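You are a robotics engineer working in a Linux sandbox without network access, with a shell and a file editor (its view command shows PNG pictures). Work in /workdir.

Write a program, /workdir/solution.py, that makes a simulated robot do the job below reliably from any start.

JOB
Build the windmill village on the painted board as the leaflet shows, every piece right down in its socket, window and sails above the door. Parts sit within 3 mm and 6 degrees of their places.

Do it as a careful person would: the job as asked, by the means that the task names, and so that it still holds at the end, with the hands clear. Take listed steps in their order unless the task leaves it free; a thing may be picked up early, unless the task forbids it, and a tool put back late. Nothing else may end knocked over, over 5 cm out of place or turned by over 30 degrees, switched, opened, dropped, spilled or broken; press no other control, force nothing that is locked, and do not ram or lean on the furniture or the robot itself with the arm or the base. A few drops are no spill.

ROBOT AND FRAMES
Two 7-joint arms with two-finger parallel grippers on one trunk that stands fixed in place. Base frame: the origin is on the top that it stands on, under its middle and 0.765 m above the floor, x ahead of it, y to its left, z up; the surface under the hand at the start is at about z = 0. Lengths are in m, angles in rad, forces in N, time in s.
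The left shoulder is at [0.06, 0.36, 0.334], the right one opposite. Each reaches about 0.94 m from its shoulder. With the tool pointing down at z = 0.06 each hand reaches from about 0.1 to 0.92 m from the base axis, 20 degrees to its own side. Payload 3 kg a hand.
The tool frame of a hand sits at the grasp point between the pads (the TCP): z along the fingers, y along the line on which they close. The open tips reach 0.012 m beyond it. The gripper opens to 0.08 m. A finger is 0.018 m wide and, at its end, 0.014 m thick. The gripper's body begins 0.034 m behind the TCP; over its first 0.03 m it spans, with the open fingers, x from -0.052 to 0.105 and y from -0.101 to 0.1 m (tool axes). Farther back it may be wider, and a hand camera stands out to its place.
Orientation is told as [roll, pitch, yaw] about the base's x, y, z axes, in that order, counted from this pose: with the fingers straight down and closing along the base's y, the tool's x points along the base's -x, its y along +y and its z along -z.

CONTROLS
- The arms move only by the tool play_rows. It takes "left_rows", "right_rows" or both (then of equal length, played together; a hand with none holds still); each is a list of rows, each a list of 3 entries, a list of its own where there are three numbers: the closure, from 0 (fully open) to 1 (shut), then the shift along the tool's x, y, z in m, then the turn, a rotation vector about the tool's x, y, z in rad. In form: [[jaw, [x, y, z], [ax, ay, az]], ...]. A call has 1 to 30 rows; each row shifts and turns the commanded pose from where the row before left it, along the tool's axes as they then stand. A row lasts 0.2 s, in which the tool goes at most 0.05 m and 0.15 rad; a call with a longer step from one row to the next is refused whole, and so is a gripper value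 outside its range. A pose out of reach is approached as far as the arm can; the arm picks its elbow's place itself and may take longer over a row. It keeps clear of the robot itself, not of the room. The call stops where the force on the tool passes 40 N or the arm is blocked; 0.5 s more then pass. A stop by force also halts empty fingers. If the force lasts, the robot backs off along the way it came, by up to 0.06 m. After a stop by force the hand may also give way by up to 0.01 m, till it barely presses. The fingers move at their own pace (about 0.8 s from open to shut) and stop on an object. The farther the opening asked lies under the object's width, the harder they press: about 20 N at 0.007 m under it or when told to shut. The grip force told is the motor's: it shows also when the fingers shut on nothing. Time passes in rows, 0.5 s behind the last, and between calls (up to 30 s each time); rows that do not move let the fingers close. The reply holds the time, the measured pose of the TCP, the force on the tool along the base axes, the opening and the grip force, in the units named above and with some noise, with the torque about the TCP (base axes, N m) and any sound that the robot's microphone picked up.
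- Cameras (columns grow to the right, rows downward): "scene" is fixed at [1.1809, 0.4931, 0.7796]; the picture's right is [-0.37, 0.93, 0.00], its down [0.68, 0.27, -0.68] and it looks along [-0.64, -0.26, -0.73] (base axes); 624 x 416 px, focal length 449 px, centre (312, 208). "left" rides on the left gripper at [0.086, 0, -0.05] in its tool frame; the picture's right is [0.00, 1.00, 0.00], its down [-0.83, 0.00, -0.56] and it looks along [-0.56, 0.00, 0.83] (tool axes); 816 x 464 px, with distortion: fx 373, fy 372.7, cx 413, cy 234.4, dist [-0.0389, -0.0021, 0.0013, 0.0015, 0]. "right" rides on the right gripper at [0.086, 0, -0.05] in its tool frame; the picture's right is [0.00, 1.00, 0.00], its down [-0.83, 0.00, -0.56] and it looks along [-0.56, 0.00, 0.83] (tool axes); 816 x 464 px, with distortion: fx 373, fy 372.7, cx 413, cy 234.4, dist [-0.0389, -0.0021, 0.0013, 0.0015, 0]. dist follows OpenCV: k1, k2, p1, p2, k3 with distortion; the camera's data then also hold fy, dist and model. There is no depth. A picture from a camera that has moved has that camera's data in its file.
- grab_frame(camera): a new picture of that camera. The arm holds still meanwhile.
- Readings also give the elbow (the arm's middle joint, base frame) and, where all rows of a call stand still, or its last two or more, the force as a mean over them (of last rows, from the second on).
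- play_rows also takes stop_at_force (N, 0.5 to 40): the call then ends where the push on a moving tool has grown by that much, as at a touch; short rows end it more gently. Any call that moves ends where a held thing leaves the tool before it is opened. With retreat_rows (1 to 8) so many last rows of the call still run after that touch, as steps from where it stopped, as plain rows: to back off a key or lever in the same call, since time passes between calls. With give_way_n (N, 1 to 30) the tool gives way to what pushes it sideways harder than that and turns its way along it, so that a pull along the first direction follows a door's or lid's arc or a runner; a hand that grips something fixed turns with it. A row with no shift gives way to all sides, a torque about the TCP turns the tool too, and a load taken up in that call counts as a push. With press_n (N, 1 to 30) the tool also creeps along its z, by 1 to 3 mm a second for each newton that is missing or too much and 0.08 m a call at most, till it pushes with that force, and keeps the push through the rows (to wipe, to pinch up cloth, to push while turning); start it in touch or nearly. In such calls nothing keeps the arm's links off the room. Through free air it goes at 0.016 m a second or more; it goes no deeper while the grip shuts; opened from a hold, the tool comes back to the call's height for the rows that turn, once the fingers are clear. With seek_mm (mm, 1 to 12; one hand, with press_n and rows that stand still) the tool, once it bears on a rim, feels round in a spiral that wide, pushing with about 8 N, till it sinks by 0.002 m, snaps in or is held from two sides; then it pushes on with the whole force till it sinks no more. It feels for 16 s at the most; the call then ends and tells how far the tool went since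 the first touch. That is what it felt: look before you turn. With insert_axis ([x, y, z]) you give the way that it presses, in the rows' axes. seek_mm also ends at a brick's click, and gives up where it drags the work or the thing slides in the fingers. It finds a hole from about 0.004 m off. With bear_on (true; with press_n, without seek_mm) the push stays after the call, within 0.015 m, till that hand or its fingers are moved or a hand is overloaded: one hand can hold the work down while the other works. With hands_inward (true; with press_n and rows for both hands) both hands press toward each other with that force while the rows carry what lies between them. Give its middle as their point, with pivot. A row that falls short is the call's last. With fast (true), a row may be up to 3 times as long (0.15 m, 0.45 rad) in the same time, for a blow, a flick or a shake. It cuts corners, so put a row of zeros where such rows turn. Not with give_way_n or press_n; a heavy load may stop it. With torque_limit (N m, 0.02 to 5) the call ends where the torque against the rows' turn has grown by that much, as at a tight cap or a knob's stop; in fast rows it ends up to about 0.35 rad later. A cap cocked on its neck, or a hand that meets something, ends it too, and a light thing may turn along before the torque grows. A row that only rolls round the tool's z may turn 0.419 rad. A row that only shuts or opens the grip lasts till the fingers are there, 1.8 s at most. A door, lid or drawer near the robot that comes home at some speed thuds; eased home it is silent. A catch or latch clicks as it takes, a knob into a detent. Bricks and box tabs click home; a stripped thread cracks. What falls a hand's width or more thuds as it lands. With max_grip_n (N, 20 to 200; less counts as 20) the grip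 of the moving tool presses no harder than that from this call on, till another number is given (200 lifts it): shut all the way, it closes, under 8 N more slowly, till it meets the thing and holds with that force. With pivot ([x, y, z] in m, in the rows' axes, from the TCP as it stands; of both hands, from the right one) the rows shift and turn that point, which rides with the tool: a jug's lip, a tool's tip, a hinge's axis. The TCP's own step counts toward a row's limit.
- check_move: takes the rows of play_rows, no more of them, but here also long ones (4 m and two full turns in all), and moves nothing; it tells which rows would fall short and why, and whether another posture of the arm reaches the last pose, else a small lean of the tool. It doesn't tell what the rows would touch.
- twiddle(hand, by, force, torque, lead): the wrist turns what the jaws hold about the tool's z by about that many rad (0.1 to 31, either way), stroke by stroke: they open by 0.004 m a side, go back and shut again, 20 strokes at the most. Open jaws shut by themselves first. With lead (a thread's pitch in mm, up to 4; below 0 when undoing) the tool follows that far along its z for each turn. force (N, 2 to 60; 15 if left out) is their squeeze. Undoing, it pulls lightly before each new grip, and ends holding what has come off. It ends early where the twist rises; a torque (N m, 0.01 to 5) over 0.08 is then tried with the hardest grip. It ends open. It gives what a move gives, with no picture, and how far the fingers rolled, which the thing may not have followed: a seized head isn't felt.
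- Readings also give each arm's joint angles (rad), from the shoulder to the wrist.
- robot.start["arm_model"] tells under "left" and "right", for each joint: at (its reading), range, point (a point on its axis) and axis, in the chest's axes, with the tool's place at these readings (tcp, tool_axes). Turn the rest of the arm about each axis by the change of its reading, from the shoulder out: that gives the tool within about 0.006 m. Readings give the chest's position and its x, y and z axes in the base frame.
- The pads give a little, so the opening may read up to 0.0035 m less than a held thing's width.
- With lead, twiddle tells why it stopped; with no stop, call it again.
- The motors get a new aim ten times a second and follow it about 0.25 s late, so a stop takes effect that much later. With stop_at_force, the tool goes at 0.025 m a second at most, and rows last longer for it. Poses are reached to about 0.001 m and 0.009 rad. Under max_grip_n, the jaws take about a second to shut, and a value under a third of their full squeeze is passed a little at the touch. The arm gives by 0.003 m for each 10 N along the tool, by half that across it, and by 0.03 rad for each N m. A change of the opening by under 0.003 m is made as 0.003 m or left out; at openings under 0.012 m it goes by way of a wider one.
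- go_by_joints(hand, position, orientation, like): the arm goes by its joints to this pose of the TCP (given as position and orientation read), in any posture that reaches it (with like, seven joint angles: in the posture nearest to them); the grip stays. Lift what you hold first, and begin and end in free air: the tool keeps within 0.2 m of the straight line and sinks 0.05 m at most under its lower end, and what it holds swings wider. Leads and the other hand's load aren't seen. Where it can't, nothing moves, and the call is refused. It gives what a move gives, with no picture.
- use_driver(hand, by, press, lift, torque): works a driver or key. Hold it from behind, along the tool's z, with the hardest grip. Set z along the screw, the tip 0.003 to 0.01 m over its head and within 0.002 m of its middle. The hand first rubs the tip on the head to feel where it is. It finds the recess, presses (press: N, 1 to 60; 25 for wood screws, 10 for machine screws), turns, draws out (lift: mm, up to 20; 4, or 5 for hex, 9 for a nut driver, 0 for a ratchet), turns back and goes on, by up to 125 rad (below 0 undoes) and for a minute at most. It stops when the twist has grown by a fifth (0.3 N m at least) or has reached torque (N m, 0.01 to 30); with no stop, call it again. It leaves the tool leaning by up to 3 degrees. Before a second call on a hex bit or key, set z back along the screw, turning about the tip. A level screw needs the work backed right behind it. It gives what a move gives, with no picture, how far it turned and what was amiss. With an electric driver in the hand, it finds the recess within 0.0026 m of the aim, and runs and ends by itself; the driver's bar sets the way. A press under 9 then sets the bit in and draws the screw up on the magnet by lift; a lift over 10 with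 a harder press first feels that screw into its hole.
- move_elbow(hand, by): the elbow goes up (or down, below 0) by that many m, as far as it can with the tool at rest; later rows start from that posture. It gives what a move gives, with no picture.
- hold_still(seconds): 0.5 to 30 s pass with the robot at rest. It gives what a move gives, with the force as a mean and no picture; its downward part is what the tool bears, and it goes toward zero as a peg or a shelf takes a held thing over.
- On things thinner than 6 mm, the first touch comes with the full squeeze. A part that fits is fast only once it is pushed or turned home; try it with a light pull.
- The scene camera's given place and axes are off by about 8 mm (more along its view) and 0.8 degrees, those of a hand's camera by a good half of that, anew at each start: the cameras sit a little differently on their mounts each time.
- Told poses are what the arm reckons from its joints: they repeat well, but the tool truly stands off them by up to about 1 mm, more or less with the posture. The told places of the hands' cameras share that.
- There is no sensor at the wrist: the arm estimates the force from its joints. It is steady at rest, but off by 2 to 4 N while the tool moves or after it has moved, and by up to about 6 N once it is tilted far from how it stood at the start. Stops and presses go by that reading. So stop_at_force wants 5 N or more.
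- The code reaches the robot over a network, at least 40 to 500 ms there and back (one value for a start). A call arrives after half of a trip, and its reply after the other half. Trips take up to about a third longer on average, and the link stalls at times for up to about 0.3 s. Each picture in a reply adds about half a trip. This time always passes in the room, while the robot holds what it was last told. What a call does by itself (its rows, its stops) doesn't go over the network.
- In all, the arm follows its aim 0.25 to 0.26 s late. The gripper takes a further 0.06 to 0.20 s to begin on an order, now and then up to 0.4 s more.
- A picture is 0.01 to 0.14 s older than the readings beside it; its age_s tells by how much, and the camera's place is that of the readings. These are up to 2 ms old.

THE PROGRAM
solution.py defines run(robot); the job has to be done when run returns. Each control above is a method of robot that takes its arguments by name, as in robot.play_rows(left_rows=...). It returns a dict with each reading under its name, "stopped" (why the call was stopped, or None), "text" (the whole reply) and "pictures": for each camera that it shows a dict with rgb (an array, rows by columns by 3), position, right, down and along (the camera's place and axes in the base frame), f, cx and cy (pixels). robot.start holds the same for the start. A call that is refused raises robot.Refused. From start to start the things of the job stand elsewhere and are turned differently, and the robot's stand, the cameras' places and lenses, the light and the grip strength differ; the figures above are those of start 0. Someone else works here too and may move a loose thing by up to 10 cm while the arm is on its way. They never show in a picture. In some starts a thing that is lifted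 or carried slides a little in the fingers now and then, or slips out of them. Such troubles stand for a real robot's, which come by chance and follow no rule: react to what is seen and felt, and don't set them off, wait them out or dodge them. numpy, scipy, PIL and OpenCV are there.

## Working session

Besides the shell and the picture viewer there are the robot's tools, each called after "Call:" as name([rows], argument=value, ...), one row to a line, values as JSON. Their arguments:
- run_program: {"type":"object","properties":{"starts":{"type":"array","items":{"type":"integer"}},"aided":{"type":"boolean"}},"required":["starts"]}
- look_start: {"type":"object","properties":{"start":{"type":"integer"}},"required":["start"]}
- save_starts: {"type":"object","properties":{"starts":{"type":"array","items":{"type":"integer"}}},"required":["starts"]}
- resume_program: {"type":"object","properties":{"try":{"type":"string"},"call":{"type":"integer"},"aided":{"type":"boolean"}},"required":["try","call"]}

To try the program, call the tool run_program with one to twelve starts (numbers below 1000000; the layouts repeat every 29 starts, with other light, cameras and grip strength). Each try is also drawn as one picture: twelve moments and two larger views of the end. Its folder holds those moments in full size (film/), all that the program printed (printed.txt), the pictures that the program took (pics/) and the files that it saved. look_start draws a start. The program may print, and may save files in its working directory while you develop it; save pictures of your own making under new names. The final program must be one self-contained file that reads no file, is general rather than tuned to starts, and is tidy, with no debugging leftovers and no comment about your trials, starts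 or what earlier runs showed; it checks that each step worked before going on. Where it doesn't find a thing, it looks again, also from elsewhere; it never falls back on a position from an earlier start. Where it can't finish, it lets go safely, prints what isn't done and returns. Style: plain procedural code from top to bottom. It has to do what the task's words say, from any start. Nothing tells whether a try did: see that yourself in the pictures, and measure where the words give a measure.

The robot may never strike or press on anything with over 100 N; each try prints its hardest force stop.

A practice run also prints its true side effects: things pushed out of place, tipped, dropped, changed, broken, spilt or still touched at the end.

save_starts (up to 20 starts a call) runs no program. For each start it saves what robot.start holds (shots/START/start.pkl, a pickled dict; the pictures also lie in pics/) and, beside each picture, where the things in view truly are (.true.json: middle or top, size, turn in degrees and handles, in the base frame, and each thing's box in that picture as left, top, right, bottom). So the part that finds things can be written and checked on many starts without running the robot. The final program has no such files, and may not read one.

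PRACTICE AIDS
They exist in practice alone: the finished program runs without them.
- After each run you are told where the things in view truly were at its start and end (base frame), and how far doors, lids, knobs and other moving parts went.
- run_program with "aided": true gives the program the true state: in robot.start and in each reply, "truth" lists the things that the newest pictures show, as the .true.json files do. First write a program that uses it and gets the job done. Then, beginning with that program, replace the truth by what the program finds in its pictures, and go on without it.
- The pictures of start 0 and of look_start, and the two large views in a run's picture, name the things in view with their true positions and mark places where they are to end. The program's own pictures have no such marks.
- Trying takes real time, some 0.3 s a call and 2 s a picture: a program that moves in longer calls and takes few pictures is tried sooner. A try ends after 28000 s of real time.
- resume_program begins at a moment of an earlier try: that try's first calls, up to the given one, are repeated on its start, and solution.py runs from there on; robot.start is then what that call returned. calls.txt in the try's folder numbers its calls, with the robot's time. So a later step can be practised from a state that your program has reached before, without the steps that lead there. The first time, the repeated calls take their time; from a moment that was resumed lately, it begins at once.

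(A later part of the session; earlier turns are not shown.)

```bash
cd /workdir; cat src/c_pieces.py src/j_plan.py
```

```text
ASKEW = 6


def round_pinches(*rings):
    """Pinches (middle, closing direction, width, cost) all round a piece, from (height, width, cost)."""
    return [((0, 0, z), turns(2, a * DEG) @ X, width, cost) for z, width, cost in rings for a in range(0, 180, 15)]


def flat_pinches(*pinches):
    """These pinches, and as a last resort the same with the jaws askew, which turn the piece as they close."""
    askew = [(middle, across, width / np.cos(skew) + 20 * np.tan(skew), cost + ASKEW * skew / 0.26, twist)
             for middle, across, width, cost in pinches for skew in (0.26, 0.52)
             for twist in carry(inv(turned_up(across)), lathe([(skew, 0)], 4))]
    return list(pinches) + [pinch for pinch in askew if pinch[2] < 70]


LEANS = np.array([turn(X * 90 * DEG) @ turn(Y * a * DEG) @ shift(Z * reach * MM)
                  for a in np.arange(0, 360, 7.5) for reach in (4, 0, -3, -6, -8.5)])
LEAN_COSTS = np.resize((0.1, 0, 0.1, 0.4, 1), len(LEANS))


def grasps_of(nips, across, width, cost, twist=np.zeros(3)):
    """The ways to pinch with these points on the pads: the tool's poses in the piece, open and shut, widths and costs."""
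    stack, extras = np.vstack([inv(turned_up(side * across)) @ LEANS for side in (1, -1)]), np.tile(LEAN_COSTS, 2)
    nips = np.atleast_2d(nips) * MM
    at = shift(nips.mean(0))
    on_pads = (carry(inv(at @ stack), nips)[..., 2] < 10.3 * MM).all(1)
    return at @ turn(twist) @ stack[on_pads], at @ stack[on_pads], np.full(on_pads.sum(), width * MM), cost + extras[on_pads]


def closes_cleanly(shape, grasps, widths):
    """Whether the closing fingers stay off all of a piece but what they are to pinch."""
    corner = shape["corners"].min(0) - 3 * MM
    size = ((shape["corners"].max(0) - corner) / MM).astype(int) + 4
    cells = corner + (np.indices(size).reshape(3, -1).T + 0.5) * MM
    taken = np.isfinite(shape["tree"].query(cells, distance_upper_bound=1.3 * MM)[0]).reshape(size)
    clean = []
    for k in range(0, len(grasps), 500):
        points = carry(grasps[k:k + 500], both_fingers(FINGER_FINE, widths[k:k + 500] + 6 * MM))
        at = np.clip(((points - corner) / MM).astype(int), 0, size - 1)
        clean.append(~taken[at[..., 0], at[..., 1], at[..., 2]].any(1))
    return np.concatenate(clean)


UPS = cKDTree(np.vstack([sphere(3000), np.eye(3), -np.eye(3)]))


def tumbling(solids, hull):
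    """For each direction that may point up in a piece, its centre's height and the direction it tips over to."""
    bulk = np.array([ConvexHull(body["corners"]).volume for body in solids])
    centre = bulk @ np.array([body["corners"].mean(0) for body in solids]) / bulk.sum()
    heights = ((centre - hull) @ UPS.data.T).max(0)
    near = UPS.query(UPS.data, 19)[1]
    lower = near[np.arange(UPS.n), (heights[near] + 0.1 * MM * (np.arange(19) > 0)).argmin(1)]
    for _ in range(8):
        lower = lower[lower]
    return heights, lower


def comes_to_rest(shape, up):
    return UPS.data[shape["rest"][UPS.query(up)[1]]]


def settled(shape, T):
    """The pose that a piece falls into when it is let go on level ground."""
    middle = carry(T, shape["middle"])
    fallen = shift(middle) @ turned_up(T[:3, :3] @ comes_to_rest(shape, T[2, :3])) @ shift(-middle) @ T
    return shift(Z * (carry(T, shape["hull"])[:, 2].min() - carry(fallen, shape["hull"])[:, 2].min())) @ fallen


def piece(solids, mouth, alike, pinches, on=None, depth=8.7, mark=None):
    """A piece with what it stands on, its socket's mouth and depth, and in how many turns it looks alike."""
    shape = shape_of(solids)
    mouth = mouth if np.ndim(mouth) == 2 else shift(np.array(mouth) * MM)
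    shape.update(on=on, seat=mouth @ shift(-Z * depth * MM), depth=depth * MM, alike=alike, mark=mark,
                 hull=shape["corners"][ConvexHull(shape["corners"]).vertices])
    shape["ragged"] = any(body["colour"] in (COLOURS["cypress"], COLOURS["olive"]) for body in solids)
    grasps, grips, widths, costs = (np.concatenate(column) for column in zip(*(grasps_of(*pinch) for pinch in pinches)))
    clean = closes_cleanly(shape, grasps, widths)
    shape.update(grasps=grasps[clean], grips=grips[clean], widths=widths[clean], costs=costs[clean])
    shape["heights"], shape["rest"] = tumbling(solids, shape["hull"])
    shape["tippy"] = np.ptp(shape["hull"][shape["hull"][:, 2] < 0.1 * MM, 1]) < 8 * MM
    return shape


TREES = ("tall cypress", "short cypress", "olive tree")


def build_kit():
    """The pieces in the leaflet's order."""
    return {
        "tower foot": piece(tower_foot(), (-45, 40, 0), 1, round_pinches((47, 55, 0), (14, 58, 2)), mark="blue"),
        "tower top": piece(tower_top(), (0, 0, 60), 1, round_pinches((39, 53, 0), (16, 54, 2)), "tower foot", 8, "blue"),
        "mill roof": piece(mill_roof(), (0, 0, 50), 1, round_pinches((13.5, 57, 0)), "tower top", 8, "wood"),
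        "tall cypress": piece(cypress(125), (22, 68, 0), ROUND,
                              round_pinches((35, 26, 1), (52, 26, 0), (72, 25, 0.2), (92, 21, 0.5), (108, 18, 2.5))),
        "short cypress": piece(cypress(85), (-103, 66, 0), ROUND,
                               round_pinches((28, 26, 1), (40, 26, 0), (50, 25, 0.1), (60, 23, 0.5), (70, 20, 2.5))),
        "olive tree": piece(olive_tree(), (95, 50, 0), ROUND, round_pinches((51, 49, 0), (9, 8, 1))),
        "sail cross": piece(sail_cross(), AXLE_MOUTH, 4, [((0, 0, 41), across, 16, 0) for across in (X, Y)]
                            + round_pinches((41, 16, 4), (9, 7, 3)), "mill roof", 23),
        "stone well": piece(stone_well(), (-83, -48, 0), ROUND, round_pinches((28, 34, 0), (8, 32, 2))),
        "well roof": piece(well_roof(), (-83, -48, 0), 2,
                           flat_pinches(((0, 0, 59), Y, 31, 1.5), ((0, -8, 60), X, 58, 1.5), ((0, 8, 60), X, 58, 1.5))
                           + [((0, 0, 62), X, 58, 0), ((-25, 0, 28), X, 6, 4), ((25, 0, 28), X, 6, 4)]),
        "stone bridge": piece(stone_bridge(), (58, -45, 0), 2,
                              flat_pinches(((0, 0, 25), Y, 24, 0), ((-19, 0, 20), Y, 24, 1.5), ((19, 0, 20), Y, 24, 1.5))
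                              + [((0, 0, z), X, 60, 1) for z in (11, 19)]),
        "donkey": piece(clay_donkey(), (-11, -50, 0), 1,
                        flat_pinches(((-2.8, 0, 37), Y, 23, 0), ((-15, 0, 7), Y, 19.4, 1.5), ((5, 0, 7), Y, 19.4, 1.5))
                        + [((0, 0, 6), X, 46, 1)] + [(((-19, 0, 34), (29, 0, z)), X, 49, 2) for z in (42, 46)])}


# ---------------------------------------------------------------- choosing a grip

PLAY = 13 * MM
LEAST_PLAY = 5 * MM


def openings(tools, widths, play=PLAY):
    """How far to open the jaws round a piece: wider where they close on a slope."""
    return np.minimum(OPEN, widths + play + 0.07 * abs(tools[..., 2, 1]))


def roomy_opening(room, tool, width):
    """The opening with as much play as the things beside the fingers allow."""
    choices = openings(tool, width, np.linspace(PLAY, LEAST_PLAY, 8))
    clear = above(room["fine"], 1, carry(tool, both_fingers(FINGER_FINE, choices))).min(1) > 0
    return choices[clear.argmax() if clear.any() else -1]


def lowest_over(heights, layer, tools, points):
    """For each tool pose, the least height of its points over a layer of a height map."""
    parts = [above(heights, layer, carry(tools[k:k + 200], points if points.ndim == 2 else points[k:k + 200])).min(1)
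             for k in range(0, len(tools), 200)]
    return np.concatenate([np.zeros(0)] + parts)


def clears_piece(shape, up, chosen):
    """Those of the chosen grasps that the open hand can take and leave along a direction in the piece."""
    lying = turned_up(up)
    heights = relief(carry(lying, np.vstack([shape["points"], shape["corners"]])), MM, (1, 4), floor=-1)
    chosen = chosen[shape["grasps"][chosen, :3, 2] @ up < -0.2]
    for points in (HAND_COARSE, HAND_FINE):
        chosen = chosen[lowest_over(heights, 1, lying @ shape["grasps"][chosen], points) > 2.5 * MM]
    fingers = both_fingers(FINGER_FINE, openings(lying @ shape["grasps"][chosen], shape["widths"][chosen]) - 4 * MM)
    return chosen[lowest_over(heights, 0, lying @ shape["grasps"][chosen], fingers) > 0.7 * MM]


def crowding(job, hand, room, tools, widths):
    """A cost for how near the hand comes to other things at these poses; infinite where it would touch."""
    costs = np.zeros(len(tools))
    narrow, wide = openings(tools, widths, LEAST_PLAY), openings(tools, widths)
    tests = [(FINGER_COARSE, narrow, 0, 1.2, np.inf), (HAND_COARSE, None, 2, 5, np.inf), (FINGER_FINE, widths, 0, 1, np.inf),
             (FINGER_FINE, narrow, 0, 1.2, np.inf), (HAND_FINE, None, 2, 5, np.inf), (FINGER_FINE, narrow, 1, 1.2, 10),
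             (FINGER_FINE, wide, 1, 1.2, 1), (FINGER_COARSE, wide, 2, 3, 0.7), (HAND_COARSE, None, 3, 12, 1)]
    for points, jaws, layer, margin, cost in tests:
        free = np.flatnonzero(np.isfinite(costs))
        if jaws is not None:
            points = both_fingers(points, jaws[free])
        costs[free[lowest_over(room["fine"], layer, tools[free], points) < margin * MM]] += cost
    free = np.flatnonzero(np.isfinite(costs))
    gaps = gap_to_robot(job, hand, carry(tools[free], HAND_COARSE[::6])).min(1, initial=1)
    costs[free] += np.where(gaps > 0.015, np.clip(2 - gaps / 0.025, 0, 2), np.inf)
    return costs


def awkwardness(hand, tools):
    """The strain of the easiest posture for each tool pose; infinite out of reach."""
    costs = np.full(len(tools), np.inf)
    index, joints = postures(hand, tools, 60)
    np.minimum.at(costs, index, strain(joints))
    return costs


def stance_costs(job, hand, room, tools, widths):
    costs = crowding(job, hand, room, tools, widths) + 2 * np.arccos(np.clip(-tools[:, 2, 2], -1, 1)) ** 2
    for failed in job["failed"]:
        unlike = (abs(tools - failed)[:, :3] / (0.3, 0.3, 0.3, 0.02)).max((1, 2))
        costs += 3 * (unlike < 1) + 8 * (unlike < 0.3)
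    free = np.isfinite(costs)
    costs[free] += awkwardness(hand, tools[free])
    return costs


def hover_posture(job, hand, tool, way, room, carried):
    """A posture in free air from which the tool gets to its pose against that way, or None."""
    there = best_posture(job, hand, tool[None], [0], room, gap=0.012)
    backed = np.array([shift(way * min(d, 0.05) + Z * max(0, d - 0.05)) @ tool for d in np.arange(0.03, 0.26, 0.01)])
    if there is None or above(room["fine"], 1, carry(backed[:3], HAND_COARSE)).min() < 3 * MM:
        return None
    hover = backed[in_free_air(shift(-5 * MM * Z) @ backed, room, carried)][:1]
    found = best_posture(job, hand, hover, [0], room, there[1], gap=0.012)
    if found is None or abs(found[1] - there[1]).max() > 0.9:
        return None
    if reach_to(nearer_hand(tool[:3, 3]), tool[:3, 3]) < 0.3:
        if any("no clear posture" in verdict_on(job, hand, target) for target in (tool, hover[0])):
            return None
    return found[1]


def middle_of(job, name):
    return carry(job["poses"][name], job["kit"][name]["middle"])


def seat_of(job, name):
    """Where a piece belongs: over what it stands on as that is, and turned as the board is."""
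    shape = job["kit"][name]
    if shape["on"] is None:
        return job["board"] @ shape["seat"]
    seat = job["poses"][shape["on"]] @ shape["seat"]
    return pose(job["board"][:3, :3], seat[:3, 3]) if shape["mark"] else seat


def way_out(job, name):
    """The direction in which a piece lifts off: along its axis where it may stand in a hole, and away from a pedestal."""
    T, seat, middle = job["poses"][name], seat_of(job, name), middle_of(job, name)
    if norm(T[:3, 3] - seat[:3, 3]) < 0.015 and T[:3, 2] @ seat[:3, 2] > 0.95:
        return seat[:3, 2]
    outward = (middle - SHOULDER[nearer_hand(middle)]) * (1, 1, 0)
    if norm(outward) < 0.155:
        return unit(Z + 0.7 * unit(outward))
    return T[:3, 2] if np.cos(12 * DEG) < T[2, 2] < np.cos(3 * DEG) else Z


def pick_costs(job, hand, name, slack=0):
    """The cost of each grasp on a piece as it lies, with the things round it taken as lower by a slack."""
    shape, T = job["kit"][name], shift(slack * Z) @ job["poses"][name]
    costs = np.full(len(shape["grasps"]), np.inf)
    chosen = clears_piece(shape, way_out(job, name) @ T[:3, :3], np.arange(len(costs)))
    costs[chosen] = stance_costs(job, hand, surroundings(job, name), T @ shape["grasps"][chosen], shape["widths"][chosen])
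    return costs + shape["costs"]


def pick_posture(job, hand, name, grasp, room):
    shape = job["kit"][name]
    tool = job["poses"][name] @ shape["grasps"][grasp]
    return hover_posture(job, hand, tool, way_out(job, name), room, hand_points(openings(tool, shape["widths"][grasp])))


def spins_of(shape):
    return np.array([turn(Z * 2 * np.pi * k / shape["alike"]) for k in range(shape["alike"])])


def plan_seating(job, hand, name, socket, at_pick):
    """A grasp that serves both where the piece lies and in a socket, with the piece's spin there; or None."""
    shape, seat = job["kit"][name], seat_of(job, socket)
    room, whole = surroundings(job, name), surroundings(job)
    chosen = clears_piece(shape, Z, np.flatnonzero(np.isfinite(at_pick) & (shape["costs"] < ASKEW)))
    spins = spins_of(shape)
    spin, grasp = (grid.ravel() for grid in np.meshgrid(np.arange(len(spins)), chosen))
    spun = spins[spin] @ shape["grasps"][grasp]
    _, first, same = np.unique((spun + 1e-7).round(4).reshape(-1, 16) + 0, axis=0, return_index=True, return_inverse=True)
    at_seat = stance_costs(job, hand, room, seat @ spun[first], shape["widths"][grasp[first]])
    if shape["mark"]:
        at_seat += 1.5 * (1 + spun[first, 1, 0])
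    costs = at_pick[grasp] + at_seat[same]
    for _ in range(80):
        if not np.isfinite(costs).any():
            break
        k = costs.argmin()
        load = hand_points(shape["widths"][grasp[k]], shape, inv(shape["grasps"][grasp[k]]))
        joints = pick_posture(job, hand, name, grasp[k], whole)
        if joints is None:
            at_pick[grasp[k]] = costs[grasp == grasp[k]] = np.inf
        elif hover_posture(job, hand, seat @ spun[k], seat[:3, 2], room, load) is None:
            costs[same == same[k]] = np.inf
        else:
            return {"grasp": grasp[k], "joints": joints, "socket": socket, "spin": spins[spin[k]]}
    return None


def free_spots(job, hand, room, radius):
    """Places on the bare table with that much room round them, the handiest first."""
    spots = carry(job["board"], box(np.arange(-0.5, 0.5, 0.02), np.arange(-0.4, 0.3, 0.02), (0,))) * (1, 1, 0)
    tops = room["fine"]["layers"][0].max(2)
    space, elbow_room = (cKDTree(room["fine"]["corner"] + np.argwhere(tops > height) * room["fine"]["cell"])
                         .query(spots[:, :2], [12])[0][:, 0] for height in (6 * MM, 0.06))
    seen = np.vstack([job["clutter"], carry(job["board"], BOARD_POINTS)])[:, :2]
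    ways = lathe([(1, 0)], 24)[:, :2]
    inside = (np.percentile(seen @ ways.T, 99.5, axis=0) - spots[:, :2] @ ways.T).min(1)
    costs = (norm(spots - job["board"][:3, 3], axis=1) - 3 * np.minimum(space, 0.11) - 2 * np.minimum(inside, 0.12)
             - 3 * np.minimum(elbow_room, 0.18))
    for side in (hand, nearer_hand(job["board"][:3, 3])):
        costs += 2 * np.maximum(0, abs(norm(spots[:, :2] - SHOULDER[side][:2], axis=1) - 0.5) - 0.13)
    kept = []
    for k in np.argsort(costs):
        if space[k] > radius and inside[k] > 0.06 and all(norm(spots[k] - other) > 0.065 for other in kept):
            kept.append(spots[k])
    return kept[:8]


def ways_to_lay(shape, grasps, at_pick):
    """Poses on the table that the hand can give a piece: (grasps, poses, costs), cheap where it ends upright."""
    leans = np.array([pose(FINGERS_DOWN) @ turn(Y * a * DEG) for a in np.arange(-75, 76, 7.5)])
    lean, grasp = (grid.ravel() for grid in np.meshgrid(np.arange(len(leans)), np.flatnonzero(np.isfinite(at_pick))))
    laid = leans[lean] @ inv(grasps[grasp])
    lowest = (laid[:, 2, :3] @ shape["hull"].T).min(1) + laid[:, 2, 3]
    laid[:, :3, 3] -= np.c_[carry(laid, shape["middle"][None])[:, 0, :2], lowest]
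    under_hand = np.minimum(carry(leans, HAND_FINE)[..., 2].min(1) - 8 * MM,
                            carry(leans, FINGER_FINE)[..., 2].min(1) - 3 * MM)
    up = UPS.query(laid[:, 2, :3])[1]
    rest = shape["rest"][up]
    tipping = np.arccos(np.clip((laid[:, 2, :3] * UPS.data[rest]).sum(1), -1, 1))
    costs = (at_pick[grasp] + 2 * np.arccos(-leans[lean, 2, 2]) ** 2 + 12 * np.arccos(UPS.data[rest, 2])
             + 5 * tipping + 150 * (shape["heights"][up] - shape["heights"][rest]))
    return grasp, laid, np.where(under_hand[lean] < lowest, np.inf, costs)


def resting_plans(job, hand, name, grasps, widths, at_pick):
    """Yields ways to lay the piece on a free spot with one of these grasps, the most nearly upright first."""
    shape, joints = job["kit"][name], None
    room, whole = surroundings(job, name), surroundings(job)
    spots = free_spots(job, hand, room, shape["radius"] + 5 * MM)
    if not spots or not np.isfinite(at_pick).any():
        return
    grasp, laid, costs = ways_to_lay(shape, grasps, at_pick)
    places = np.array([shift(spot) @ turn(Z * a * DEG) for spot in spots for a in range(0, 360, 30)])
    for _ in range(150):
        k = costs.argmin()
        if np.isinf(costs[k]):
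            break
        costs[k] = np.inf
        if not job["held"]:
            if not len(clears_piece(dict(shape, grasps=grasps), laid[k, 2, :3], grasp[k:k + 1])):
                continue
            joints = pick_posture(job, hand, name, grasp[k], whole)
            if joints is None:
                costs[grasp == grasp[k]] = np.inf
                continue
        poses, held = places @ laid[k], grasps[grasp[k]]
        there = stance_costs(job, hand, room, poses @ held, np.full(len(poses), widths[grasp[k]]))
        there += np.arange(len(poses)) // 12 * 0.2 + job["chance"].random(len(poses))
        load = hand_points(widths[grasp[k]], shape, inv(held))
        for n in np.argsort(there)[:20]:
            if np.isfinite(there[n]) and hover_posture(job, hand, poses[n] @ held, Z, room, load) is not None:
                yield {"grasp": grasp[k], "joints": joints, "socket": None, "pose": poses[n]}


def plan_to_socket(job, hand, name, at_pick):
    """A plan that takes a piece to its seat, or a lying tree to a free hole where it can be gripped anew; or None."""
    spare = [tree for tree in TREES if name in TREES and tree != name and tree not in job["seated"]]
    for socket in [name] + spare * int(job["poses"][name][2, 2] < 0.9):
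        plan = plan_seating(job, hand, name, socket, at_pick)
        if plan:
            return plan
    return None


def leads_on(job, name, T):
    """Whether a piece that is laid down at this pose could be taken to a socket from there."""
    hand = nearer_hand(job["board"][:3, 3])
    later = dict(job, poses={**job["poses"], name: settled(job["kit"][name], T)})
    return plan_to_socket(later, hand, name, pick_costs(later, hand, name)) is not None


def plan_move(job, hand, name):
    """The next move for a piece: into a socket, else to where it can be gripped anew; or None."""
    shape = job["kit"][name]
    for slack in (0, 2.5 * MM):
        at_pick = pick_costs(job, hand, name, slack)
        plan = None if name in job["unmarked"] else plan_to_socket(job, hand, name, at_pick)
        if plan:
            return plan
        for resting in itertools.islice(resting_plans(job, hand, name, shape["grips"], shape["widths"], at_pick), 40):
            if leads_on(job, name, resting["pose"]):
                return resting
            plan = plan or resting
        if plan:
            return plan
    return None
```

```bash
cd /workdir; cat src/k_work.py
```

```text
# ---------------------------------------------------------------- looking closely

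GLIMPSED, SEEN, SURE = 0.52, 0.62, 0.74  # scores of a fit


def neighbours(job, name, point):
    """The board and the other pieces that may hide something near a point."""
    return [(BOARD_BULK, job["board"])] + [(job["kit"][other], T) for other, T in job["poses"].items()
                                           if other != name and norm(T[:3, 3] - point) < 0.2]


def move_board(job, board):
    """Takes a new pose of the board, and with it of all that stands on it."""
    for name, T in job["poses"].items():
        if (abs(carry(inv(job["board"]), T[:3, 3])[:2]) < BOARD_HALF * MM).all():
            job["poses"][name] = board @ inv(job["board"]) @ T
    job["board"] = board


def follow_board(job, view):
    seen = board_seen(job, view)
    if seen is not None:
        move_board(job, seen)
    return seen is not None


def tied_to_board(job, view):
    """The view with its pose taken from the board's paint, where that shows."""
    seen = board_seen(job, view)
    if seen is None:
        return view
    change = job["board"] @ inv(seen)
    return dict(view, pose=change @ view["pose"], tool=change @ view["tool"],
                fingers=[(shape, change @ T) for shape, T in view["fingers"]])


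def find_board(job, hand):
    """Looks at the whole board from above, in case that it has been moved."""
    for distance in (0.28, 0.38):
        cameras = camera_poses(job["board"][:3, 3], bearings((60, 75, 90)), (distance,))
        if bring_camera(job, hand, cameras, 8 * (1 + cameras[:, 2, 2]), surroundings(job)):
            view = snap(job, hand)
            if follow_board(job, view):
                return True
            seen = board_seen(dict(job, board=spot_board(view, job["board"][:3, 3], 0.3)[0]), view, 30)
            if seen is not None:
                move_board(job, seen)
                return follow_board(job, view)
    return False


def view_from_new_side(job, hand, name, views):
    """One more close view of a piece, from a side that these views leave out; or None."""
    shape, T = job["kit"][name], job["poses"][name]
    middle = carry(T, shape["middle"])
    near = 0.11 + 1.2 * shape["radius"]
    ways = np.array(bearings((35, 50, 65), 30))
    costs = 1.5 * abs(ways[:, 2] + 0.7)
    for view in views:
        costs += 4 * np.maximum(0, ways @ unit(middle - view["pose"][:3, 3]) - (0.0 if name in job["unmarked"] else 0.45))
    if shape["mark"] and not views:
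        costs -= ways @ T[:3, 1]
    for other in neighbours(job, name, middle):
        costs += [4 * hidden_by(*other, middle - near * way, carry(T, shape["points"][:30])).mean() for way in ways]
    cameras = camera_poses(middle, ways, (near, near + 0.05, near + 0.12), range(0, 360, 45))
    costs = np.repeat(costs, len(cameras) // len(ways)) + 12 * norm(cameras[:, :3, 3] - middle, axis=1)
    if not bring_camera(job, hand, cameras, 3 * costs, surroundings(job)):
        return None
    view = snap(job, hand)
    return tied_to_board(job, view) if (abs(carry(inv(job["board"]), middle)[:2]) < BOARD_HALF * MM).all() else view


def level_ground(job, name):
    """Takes the grain out of the heights round a piece, as its lowest point tells what it rests on."""
    shape, T, clutter = job["kit"][name], job["poses"][name], job["clutter"]
    ground = max(0, carry(T, shape["hull"])[:, 2].min())
    near = norm(clutter[:, :2] - carry(T, shape["middle"])[:2], axis=1) < shape["radius"] + 0.04
    clutter[near & (abs(clutter[:, 2] - ground - 1.25 * MM) < 1.25 * MM), 2] = ground


def measure(job, name, views):
    """A piece's pose in these views, allowing that it has leaned over or spun on its peg: (pose, score)."""
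    shape, was = job["kit"][name], job["poses"][name]
    others = neighbours(job, name, was[:3, 3])
    spins = name == "sail cross"
    guesses = [was @ turn(way) for way in lathe([(9 * DEG, 0)], 8) if shape["tippy"]]
    guesses += [was @ turn(Z * a * DEG) for a in range(-40, 41, 10) if spins]
    prior = belief(was, was @ shift(shape["middle"]), 3, (6, 6, 25 if spins else 6))
    T = best_fit(shape, views, prior, others, job["chance"], 8 * len(views) - 8, guesses)[0]
    if shape["mark"] and name not in job["seated"]:
        T, clarity = face_mark(shape, T, views, others)
        (job["unmarked"].discard if clarity > 0.2 else job["unmarked"].add)(name)
    prior = belief(T, T, 1.5, (2, 2, 5)) if shape["mark"] else loose_belief(shape, T, 2, 3)
    moved = best_fit(shape, views, prior, others, job["chance"], 4)
    if name not in job["seated"]:
        return moved
    still = best_fit(shape, views, loose_belief(shape, was, 0.5, 0.7), others, job["chance"], 2)
    return moved if moved[1] > still[1] + 0.03 else still


def rooted(job, name, T):
    """A tree's pose with its peg in the socket, if it stands there: the crown's place tells the lean best."""
    crown = job["kit"][name]["points"].mean(0)
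    seat = seat_of(job, name)
    top = carry(inv(seat) @ T, crown)
    if norm(top[:2]) > 0.2 * crown[2] or abs(top[2] - crown[2]) > 3 * MM or T[2, 2] < 0.95:
        return T
    return shift(carry(T, crown)) @ inv(turned_up(seat[:3, :3] @ unit(top))) @ turned_up(T[:3, 2]) @ pose(T[:3, :3]) @ shift(-crown)


def look_closely(job, hand, name):
    """Measures a piece's pose from two sides, or from more while in doubt; False if it is not there."""
    views, score = [], 0
    for _ in range(5):
        view = view_from_new_side(job, hand, name, views)
        if view is None:
            break
        views.append(view)
        if len(views) < 2:
            continue
        T, score = measure(job, name, views)
        if score > SEEN:
            job["poses"][name] = rooted(job, name, T) if name in TREES else T
            level_ground(job, name)
        if (score > SURE or len(views) > 2) and (score < SEEN or name not in job["unmarked"]):
            break
    return score > SEEN


def seat_error(job, name):
    """How far a piece is from its seat: (sideways, along the socket, angle)."""
    shape = job["kit"][name]
    off = inv(seat_of(job, name)) @ job["poses"][name]
    angle = min(norm(turn_of(off @ spin)) for spin in spins_of(shape))
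    return norm(off[:2, 3]), off[2, 3], np.arccos(min(1, off[2, 2])) if shape["alike"] == ROUND else angle


def sits_well(job, name):
    """Whether a piece is in its place, with more to spare when it has just been set. The sails droop on their axle."""
    aside, proud, angle = seat_error(job, name)
    limit = 5 if name in job["seated"] or name == "sail cross" else 3.5
    return aside < 2.5 * MM and abs(proud) < 2 * MM and angle < limit * DEG


# ---------------------------------------------------------------- picking up and setting down

TOUCH = 7
OVERSHOOT = 6 * MM
TRIES = 12


def see_held(job, view, askew=False):
    """Measures how the piece sits in the fingers, as it may have slid, or turned while they closed askew."""
    held = job["held"]
    shape, T = job["kit"][held["name"]], view["tool"] @ held["pose"]
    sliding = belief(T, view["tool"], (4, 0.7, 4), (3, 8, 4))
    followed = follow_skin(shape, *held["first seen"], view, sliding) if shape["ragged"] else None
    if followed is not None:
        held["pose"] = inv(view["tool"]) @ followed
        return True
    others = neighbours(job, held["name"], T[:3, 3])
    still = best_fit(shape, [view], belief(T, view["tool"], 0.5, 1.5), others, job["chance"], 1)
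    slid = best_fit(shape, [view], sliding, others, job["chance"], 12)
    if askew or slid[1] < SEEN:
        swinging = belief(T, view["tool"], (7, 1, 7), 15 if askew else (5, 22, 8))
        swung = best_fit(shape, [view], swinging, others, job["chance"], 40)
        slid = swung if swung[1] > slid[1] + 0.06 else slid
    T, score = slid if slid[1] > still[1] + 0.04 else still
    held["pose"] = inv(view["tool"]) @ T
    return score > GLIMPSED


def back_off(job, hand, way):
    glide(job, hand, shift(0.035 * way) @ job["aim"][hand], 0.008)


def approach(job, hand, name):
    """Plans a piece's next move and brings the open hand over its grip. Gives the plan, or None."""
    shape, room = job["kit"][name], surroundings(job)
    for _ in range(6):
        plan = plan_move(job, hand, name)
        if plan is None:
            break
        tool = job["poses"][name] @ shape["grasps"][plan["grasp"]]
        set_jaws(job, hand, roomy_opening(surroundings(job, name), tool, shape["widths"][plan["grasp"]]))
        if travel(job, hand, plan["joints"], room) and "fall short" not in verdict_on(job, hand, tool):
            return plan
        job["failed"].append(tool)
    return None


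def pick(job, hand, name, grasp):
    """Takes a piece up, after a last look that it still lies there."""
    shape, way, wide = job["kit"][name], way_out(job, name), job["opening"][hand]
    hold, width = shape["grasps"][grasp], shape["widths"][grasp]
    others = neighbours(job, name, job["poses"][name][:3, 3])
    T, score = best_fit(shape, [snap(job, hand)], loose_belief(shape, job["poses"][name], 0.7, 0.3), others, job["chance"], 3)
    if score < GLIMPSED:
        return False
    glide(job, hand, shift(way * (way @ (job["aim"][hand] - T @ hold)[:3, 3])) @ T @ hold)
    if glide(job, hand, T @ hold, 0.005, stop_at_force=TOUCH + 2) and settle(job, hand, T @ hold):
        view = snap(job, hand)
        T = fit_edges(shape, T, [view], loose_belief(shape, T, 0.5, 0.2), others, (5, 3))[0]
        gripped = set_jaws(job, hand, 0)
        askew = shape["costs"][grasp] >= ASKEW
        if max(1.5 * MM, width - (20 if askew else 6) * MM) < gripped < width + 6 * MM:
            turned = T @ hold @ inv(shape["grips"][grasp])
            job["held"] = {"hand": hand, "name": name, "pose": inv(tool_pose(job, hand)) @ turned, "width": gripped,
                           "first seen": (T, view)}
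            del job["poses"][name]
            see_held(job, snap(job, hand), askew)
            back_off(job, hand, way)
            return True
        set_jaws(job, hand, max(wide, gripped + PLAY))
    job["failed"].append(T @ hold)
    back_off(job, hand, way)
    return False


def let_go(job, way):
    held = job["held"]
    tool = tool_pose(job, held["hand"])
    wide = roomy_opening(surroundings(job), tool, held["width"] + MM)
    job["poses"][held["name"]] = tool @ held["pose"]
    if not holding(job):
        lose(job, held["name"], tool @ held["pose"])
    job["held"] = None
    set_jaws(job, held["hand"], wide)
    back_off(job, held["hand"], way)


def carry_over(job, goal, way):
    """Brings the held piece to free air over a goal."""
    hand, room = job["held"]["hand"], surroundings(job)
    joints = hover_posture(job, hand, goal @ inv(job["held"]["pose"]), way, room, carried_points(job, hand))
    return joints is not None and travel(job, hand, joints, room) and holding(job)


def lay_down(job, goal):
    """Lowers the held piece onto the table till it touches."""
    held = job["held"]
    hand, name = held["hand"], held["name"]
    if not carry_over(job, goal, Z):
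        return False
    tool = goal @ inv(held["pose"])
    see_held(job, snap(job, hand))
    tool = shift(-Z * carry(tool @ held["pose"], job["kit"][name]["hull"])[:, 2].min()) @ tool
    if glide(job, hand, shift(Z * 4 * MM) @ tool, 0.005, stop_at_force=TOUCH + 2):
        glide(job, hand, shift(-Z * MM) @ tool, 0.001, stop_at_force=TOUCH)
    let_go(job, Z)
    if name in job["poses"]:
        job["poses"][name] = settled(job["kit"][name], job["poses"][name])
    return True


def put_down_here(job):
    """Lowers the held piece till it rests on whatever is under it."""
    hand = job["held"]["hand"]
    if holding(job):
        glide(job, hand, shift(-Z * job["aim"][hand][2, 3]) @ job["aim"][hand], 0.003, stop_at_force=TOUCH)
    let_go(job, Z)


def line_up(job, plan, offset):
    """Steers the held piece by sight to an offset from its seat."""
    held = job["held"]
    hand = held["hand"]
    for _ in range(4):
        target = seat_of(job, plan["socket"]) @ shift(offset) @ plan["spin"] @ inv(held["pose"])
        change = inv(tool_pose(job, hand) @ held["pose"]) @ target @ held["pose"]
        if norm(change[:3, 3]) < 0.5 * MM and norm(turn_of(change)) < 0.8 * DEG:
            break
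        if norm(change[:3, 3]) > 5 * MM and not glide(job, hand, target, 0.005, stop_at_force=TOUCH + 2):
            return False
        settle(job, hand, target)
        view = snap(job, hand)
        follow_board(job, view)
        if not holding(job) or not see_held(job, view):
            return False
    return True


def way_left(job, seat):
    """How far the held piece still has to go along its socket."""
    return (tool_pose(job, job["held"]["hand"]) @ job["held"]["pose"] - seat)[:3, 3] @ seat[:3, 2]


def advance(job, seat, left):
    hand = job["held"]["hand"]
    glide(job, hand, shift(seat[:3, 2] * (left - way_left(job, seat))) @ job["aim"][hand], 0.0012, stop_at_force=TOUCH)
    return snap(job, hand)


def lower_in(job, seat):
    """Lowers the held piece till it touches; False if that is on the socket's rim."""
    see_held(job, advance(job, seat, -OVERSHOOT))
    return way_left(job, seat) < job["kit"][job["held"]["name"]]["depth"] - 3.5 * MM


def slide_in(job, seat):
    """Slides the sails' axle in. The mill would tip before any force is felt, so its roof is watched instead."""
    held = job["held"]
    shape = job["kit"][held["name"]]

    def roof_at(left, prior):
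        view = tied_to_board(job, advance(job, seat, left))
        sails = (shape, view["tool"] @ held["pose"])
        return best_fit(job["kit"][shape["on"]], [view], prior, [sails], job["chance"], 6)[0]

    roof = job["poses"][shape["on"]]
    yielding = belief(roof, seat, (0.3, 0.3, 2.5), 0.3)
    for left in np.array([0.85, 0.65, 0.4, 0.2]) * shape["depth"]:
        if departure(yielding, roof_at(left, yielding))[2] < -2 * MM:
            job["poses"][shape["on"]] = roof_at(shape["depth"] + 2 * MM, belief(roof, roof, (0.7, 0.7, 0.1), (0.1, 0.1, 3)))
            return False
    advance(job, seat, 0)
    return True


def bring_to_socket(job, plan):
    """Brings the held piece over its socket; False if it has slid so that the hand would not fit there."""
    held = job["held"]
    hand = held["hand"]
    for _ in range(3):
        seat = seat_of(job, plan["socket"]) @ plan["spin"]
        expected = seat @ inv(held["pose"])
        if not carry_over(job, seat, seat[:3, 2]):
            return False
        view = snap(job, hand)
        if not see_held(job, view) or not (follow_board(job, view) or find_board(job, hand)):
            return False
        tool = seat_of(job, plan["socket"]) @ plan["spin"] @ inv(held["pose"])
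        if norm((tool - expected)[:3, 3]) < 6 * MM and norm((view["tool"] - tool_pose(job, hand))[:3, 3]) < 2 * MM:
            points = np.vstack([HAND_FINE, both_fingers(FINGER_FINE, np.float64(held["width"] + LEAST_PLAY))])
            return above(surroundings(job)["fine"], 0, carry(tool, points)).min() > -2 * MM
    return False


def insert(job, plan):
    """Sets the held piece into its socket, trying a little to each side if it lands on the rim.

    A top-heavy piece is let go just clear of the socket's walls and floor, as it tips when it is under strain."""
    hand, shape = job["held"]["hand"], job["kit"][job["held"]["name"]]
    if not bring_to_socket(job, plan):
        return False
    way = seat_of(job, plan["socket"])[:3, 2]
    for aside in np.vstack([np.zeros((2, 3)), lathe([(1.5 * MM, 0)], 4), lathe([(2.8 * MM, 0)], 6)]):
        if not line_up(job, plan, aside + Z * (shape["depth"] + 4 * MM)):
            break
        seat = seat_of(job, plan["socket"])
        if (lower_in if way[2] > 0.9 else slide_in)(job, seat):
            if shape["tippy"] and way[2] > 0.9:
                line_up(job, plan, aside + Z * (way_left(job, seat) + 1.6 * MM))
            let_go(job, way)
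            return True
        glide(job, hand, shift(way * 6 * MM) @ job["aim"][hand], 0.003)
    back_off(job, hand, way)
    return False


def move_piece(job, hand, name, plan):
    """Carries out a plan. A piece that can't be set down as planned is laid aside; one that slips out is sought."""
    came_from = job["poses"][name]
    job["moves"] += 1
    if not pick(job, hand, name, plan["grasp"]):
        return
    if insert(job, plan) if plan["socket"] else lay_down(job, plan["pose"]):
        return
    held = job["held"]
    if holding(job):
        aside = next(resting_plans(job, hand, name, inv(held["pose"])[None], [held["width"]], np.zeros(1)), None)
        if (aside and lay_down(job, aside["pose"])) or lay_down(job, came_from):
            return
    put_down_here(job)


def set_piece(job, name):
    """Looks, moves and looks again till a piece is seen to sit in its place."""
    for tries_left in range(TRIES, -1, -1):
        if name not in job["poses"] and not search(job, name):
            return False
        place = middle_of(job, name)
        hands = sorted(HANDS, key=lambda hand: reach_to(hand, job["board"][:3, 3]) + 5 * max(0.75, reach_to(hand, place)))
        for hand in hands:
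            if not make_ready(job, hand):
                continue
            if not look_closely(job, hand, name) and hand == hands[0]:
                job["refuted"][name].append(job["poses"][name])
                lose(job, name, job["poses"][name])
                break
            if sits_well(job, name):
                return True
            if not tries_left or any(job["kit"][other]["on"] == name for other in job["seated"]):
                return False
            if tries_left == TRIES and norm(middle_of(job, name) - place) > 8 * MM:
                lose(job, name, job["poses"][name])
                break
            plan = approach(job, hand, name)
            if plan:
                move_piece(job, hand, name, plan)
                break
        else:
            survey_round(job, place)
    return False


# ---------------------------------------------------------------- the job

def begin(robot):
    job = {"robot": robot, "reading": robot.start, "chance": np.random.default_rng(0), "kit": build_kit(),
           "working": None, "held": None, "opening": dict.fromkeys(HANDS, OPEN), "mount": {}, "gain": {},
           "poses": {}, "lost": {}, "seated": [], "moves": 0, "bumps": [], "failed": [], "unmarked": set(),
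           "clutter": np.zeros((0, 3)), "tall": np.zeros((0, 3)), "hanging": np.zeros((0, 3))}
    job["refuted"] = {name: [] for name in job["kit"]}
    job["aim"] = {hand: tool_pose(job, hand) for hand in HANDS}
    job["camera"] = {hand: inv(job["aim"][hand]) @ view_of(robot.start["pictures"][hand])["pose"] for hand in HANDS}
    job["board"] = spot_board(view_of(robot.start["pictures"]["scene"]), (0.55, 0), 0.55)[0]
    for hand in HANDS:
        glide(job, hand, shift(Z * (0.38 - job["aim"][hand][2, 3])) @ job["aim"][hand])
    glide(job, "right", pose(FINGERS_DOWN, SHOULDER["right"] + (0.26, 0.15, 0.1)))
    look_around(job, "left")
    return job


def build(job):
    """Sets the pieces in order, then checks them all till a round needs no move. Gives those that are not done."""
    for name in job["kit"]:
        if name not in job["seated"]:
            if not set_piece(job, name):
                break
            job["seated"].append(name)
    for _ in range(3):
        moves = job["moves"]
        undone = [name for name in job["kit"] if name not in job["seated"] or not set_piece(job, name)]
        if job["moves"] == moves:
            break
    return undone


def run(robot):
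    job = begin(robot)
    try:
        undone = build(job)
    except robot.Refused as refusal:
        print("The robot refused a call:", refusal)
        undone = [name for name in job["kit"] if name not in job["seated"]]
        if job["held"]:
            put_down_here(job)
    for hand in HANDS:
        park(job, hand)
    print("Not done: " + ", ".join(undone) if undone else "The village is built.")
```

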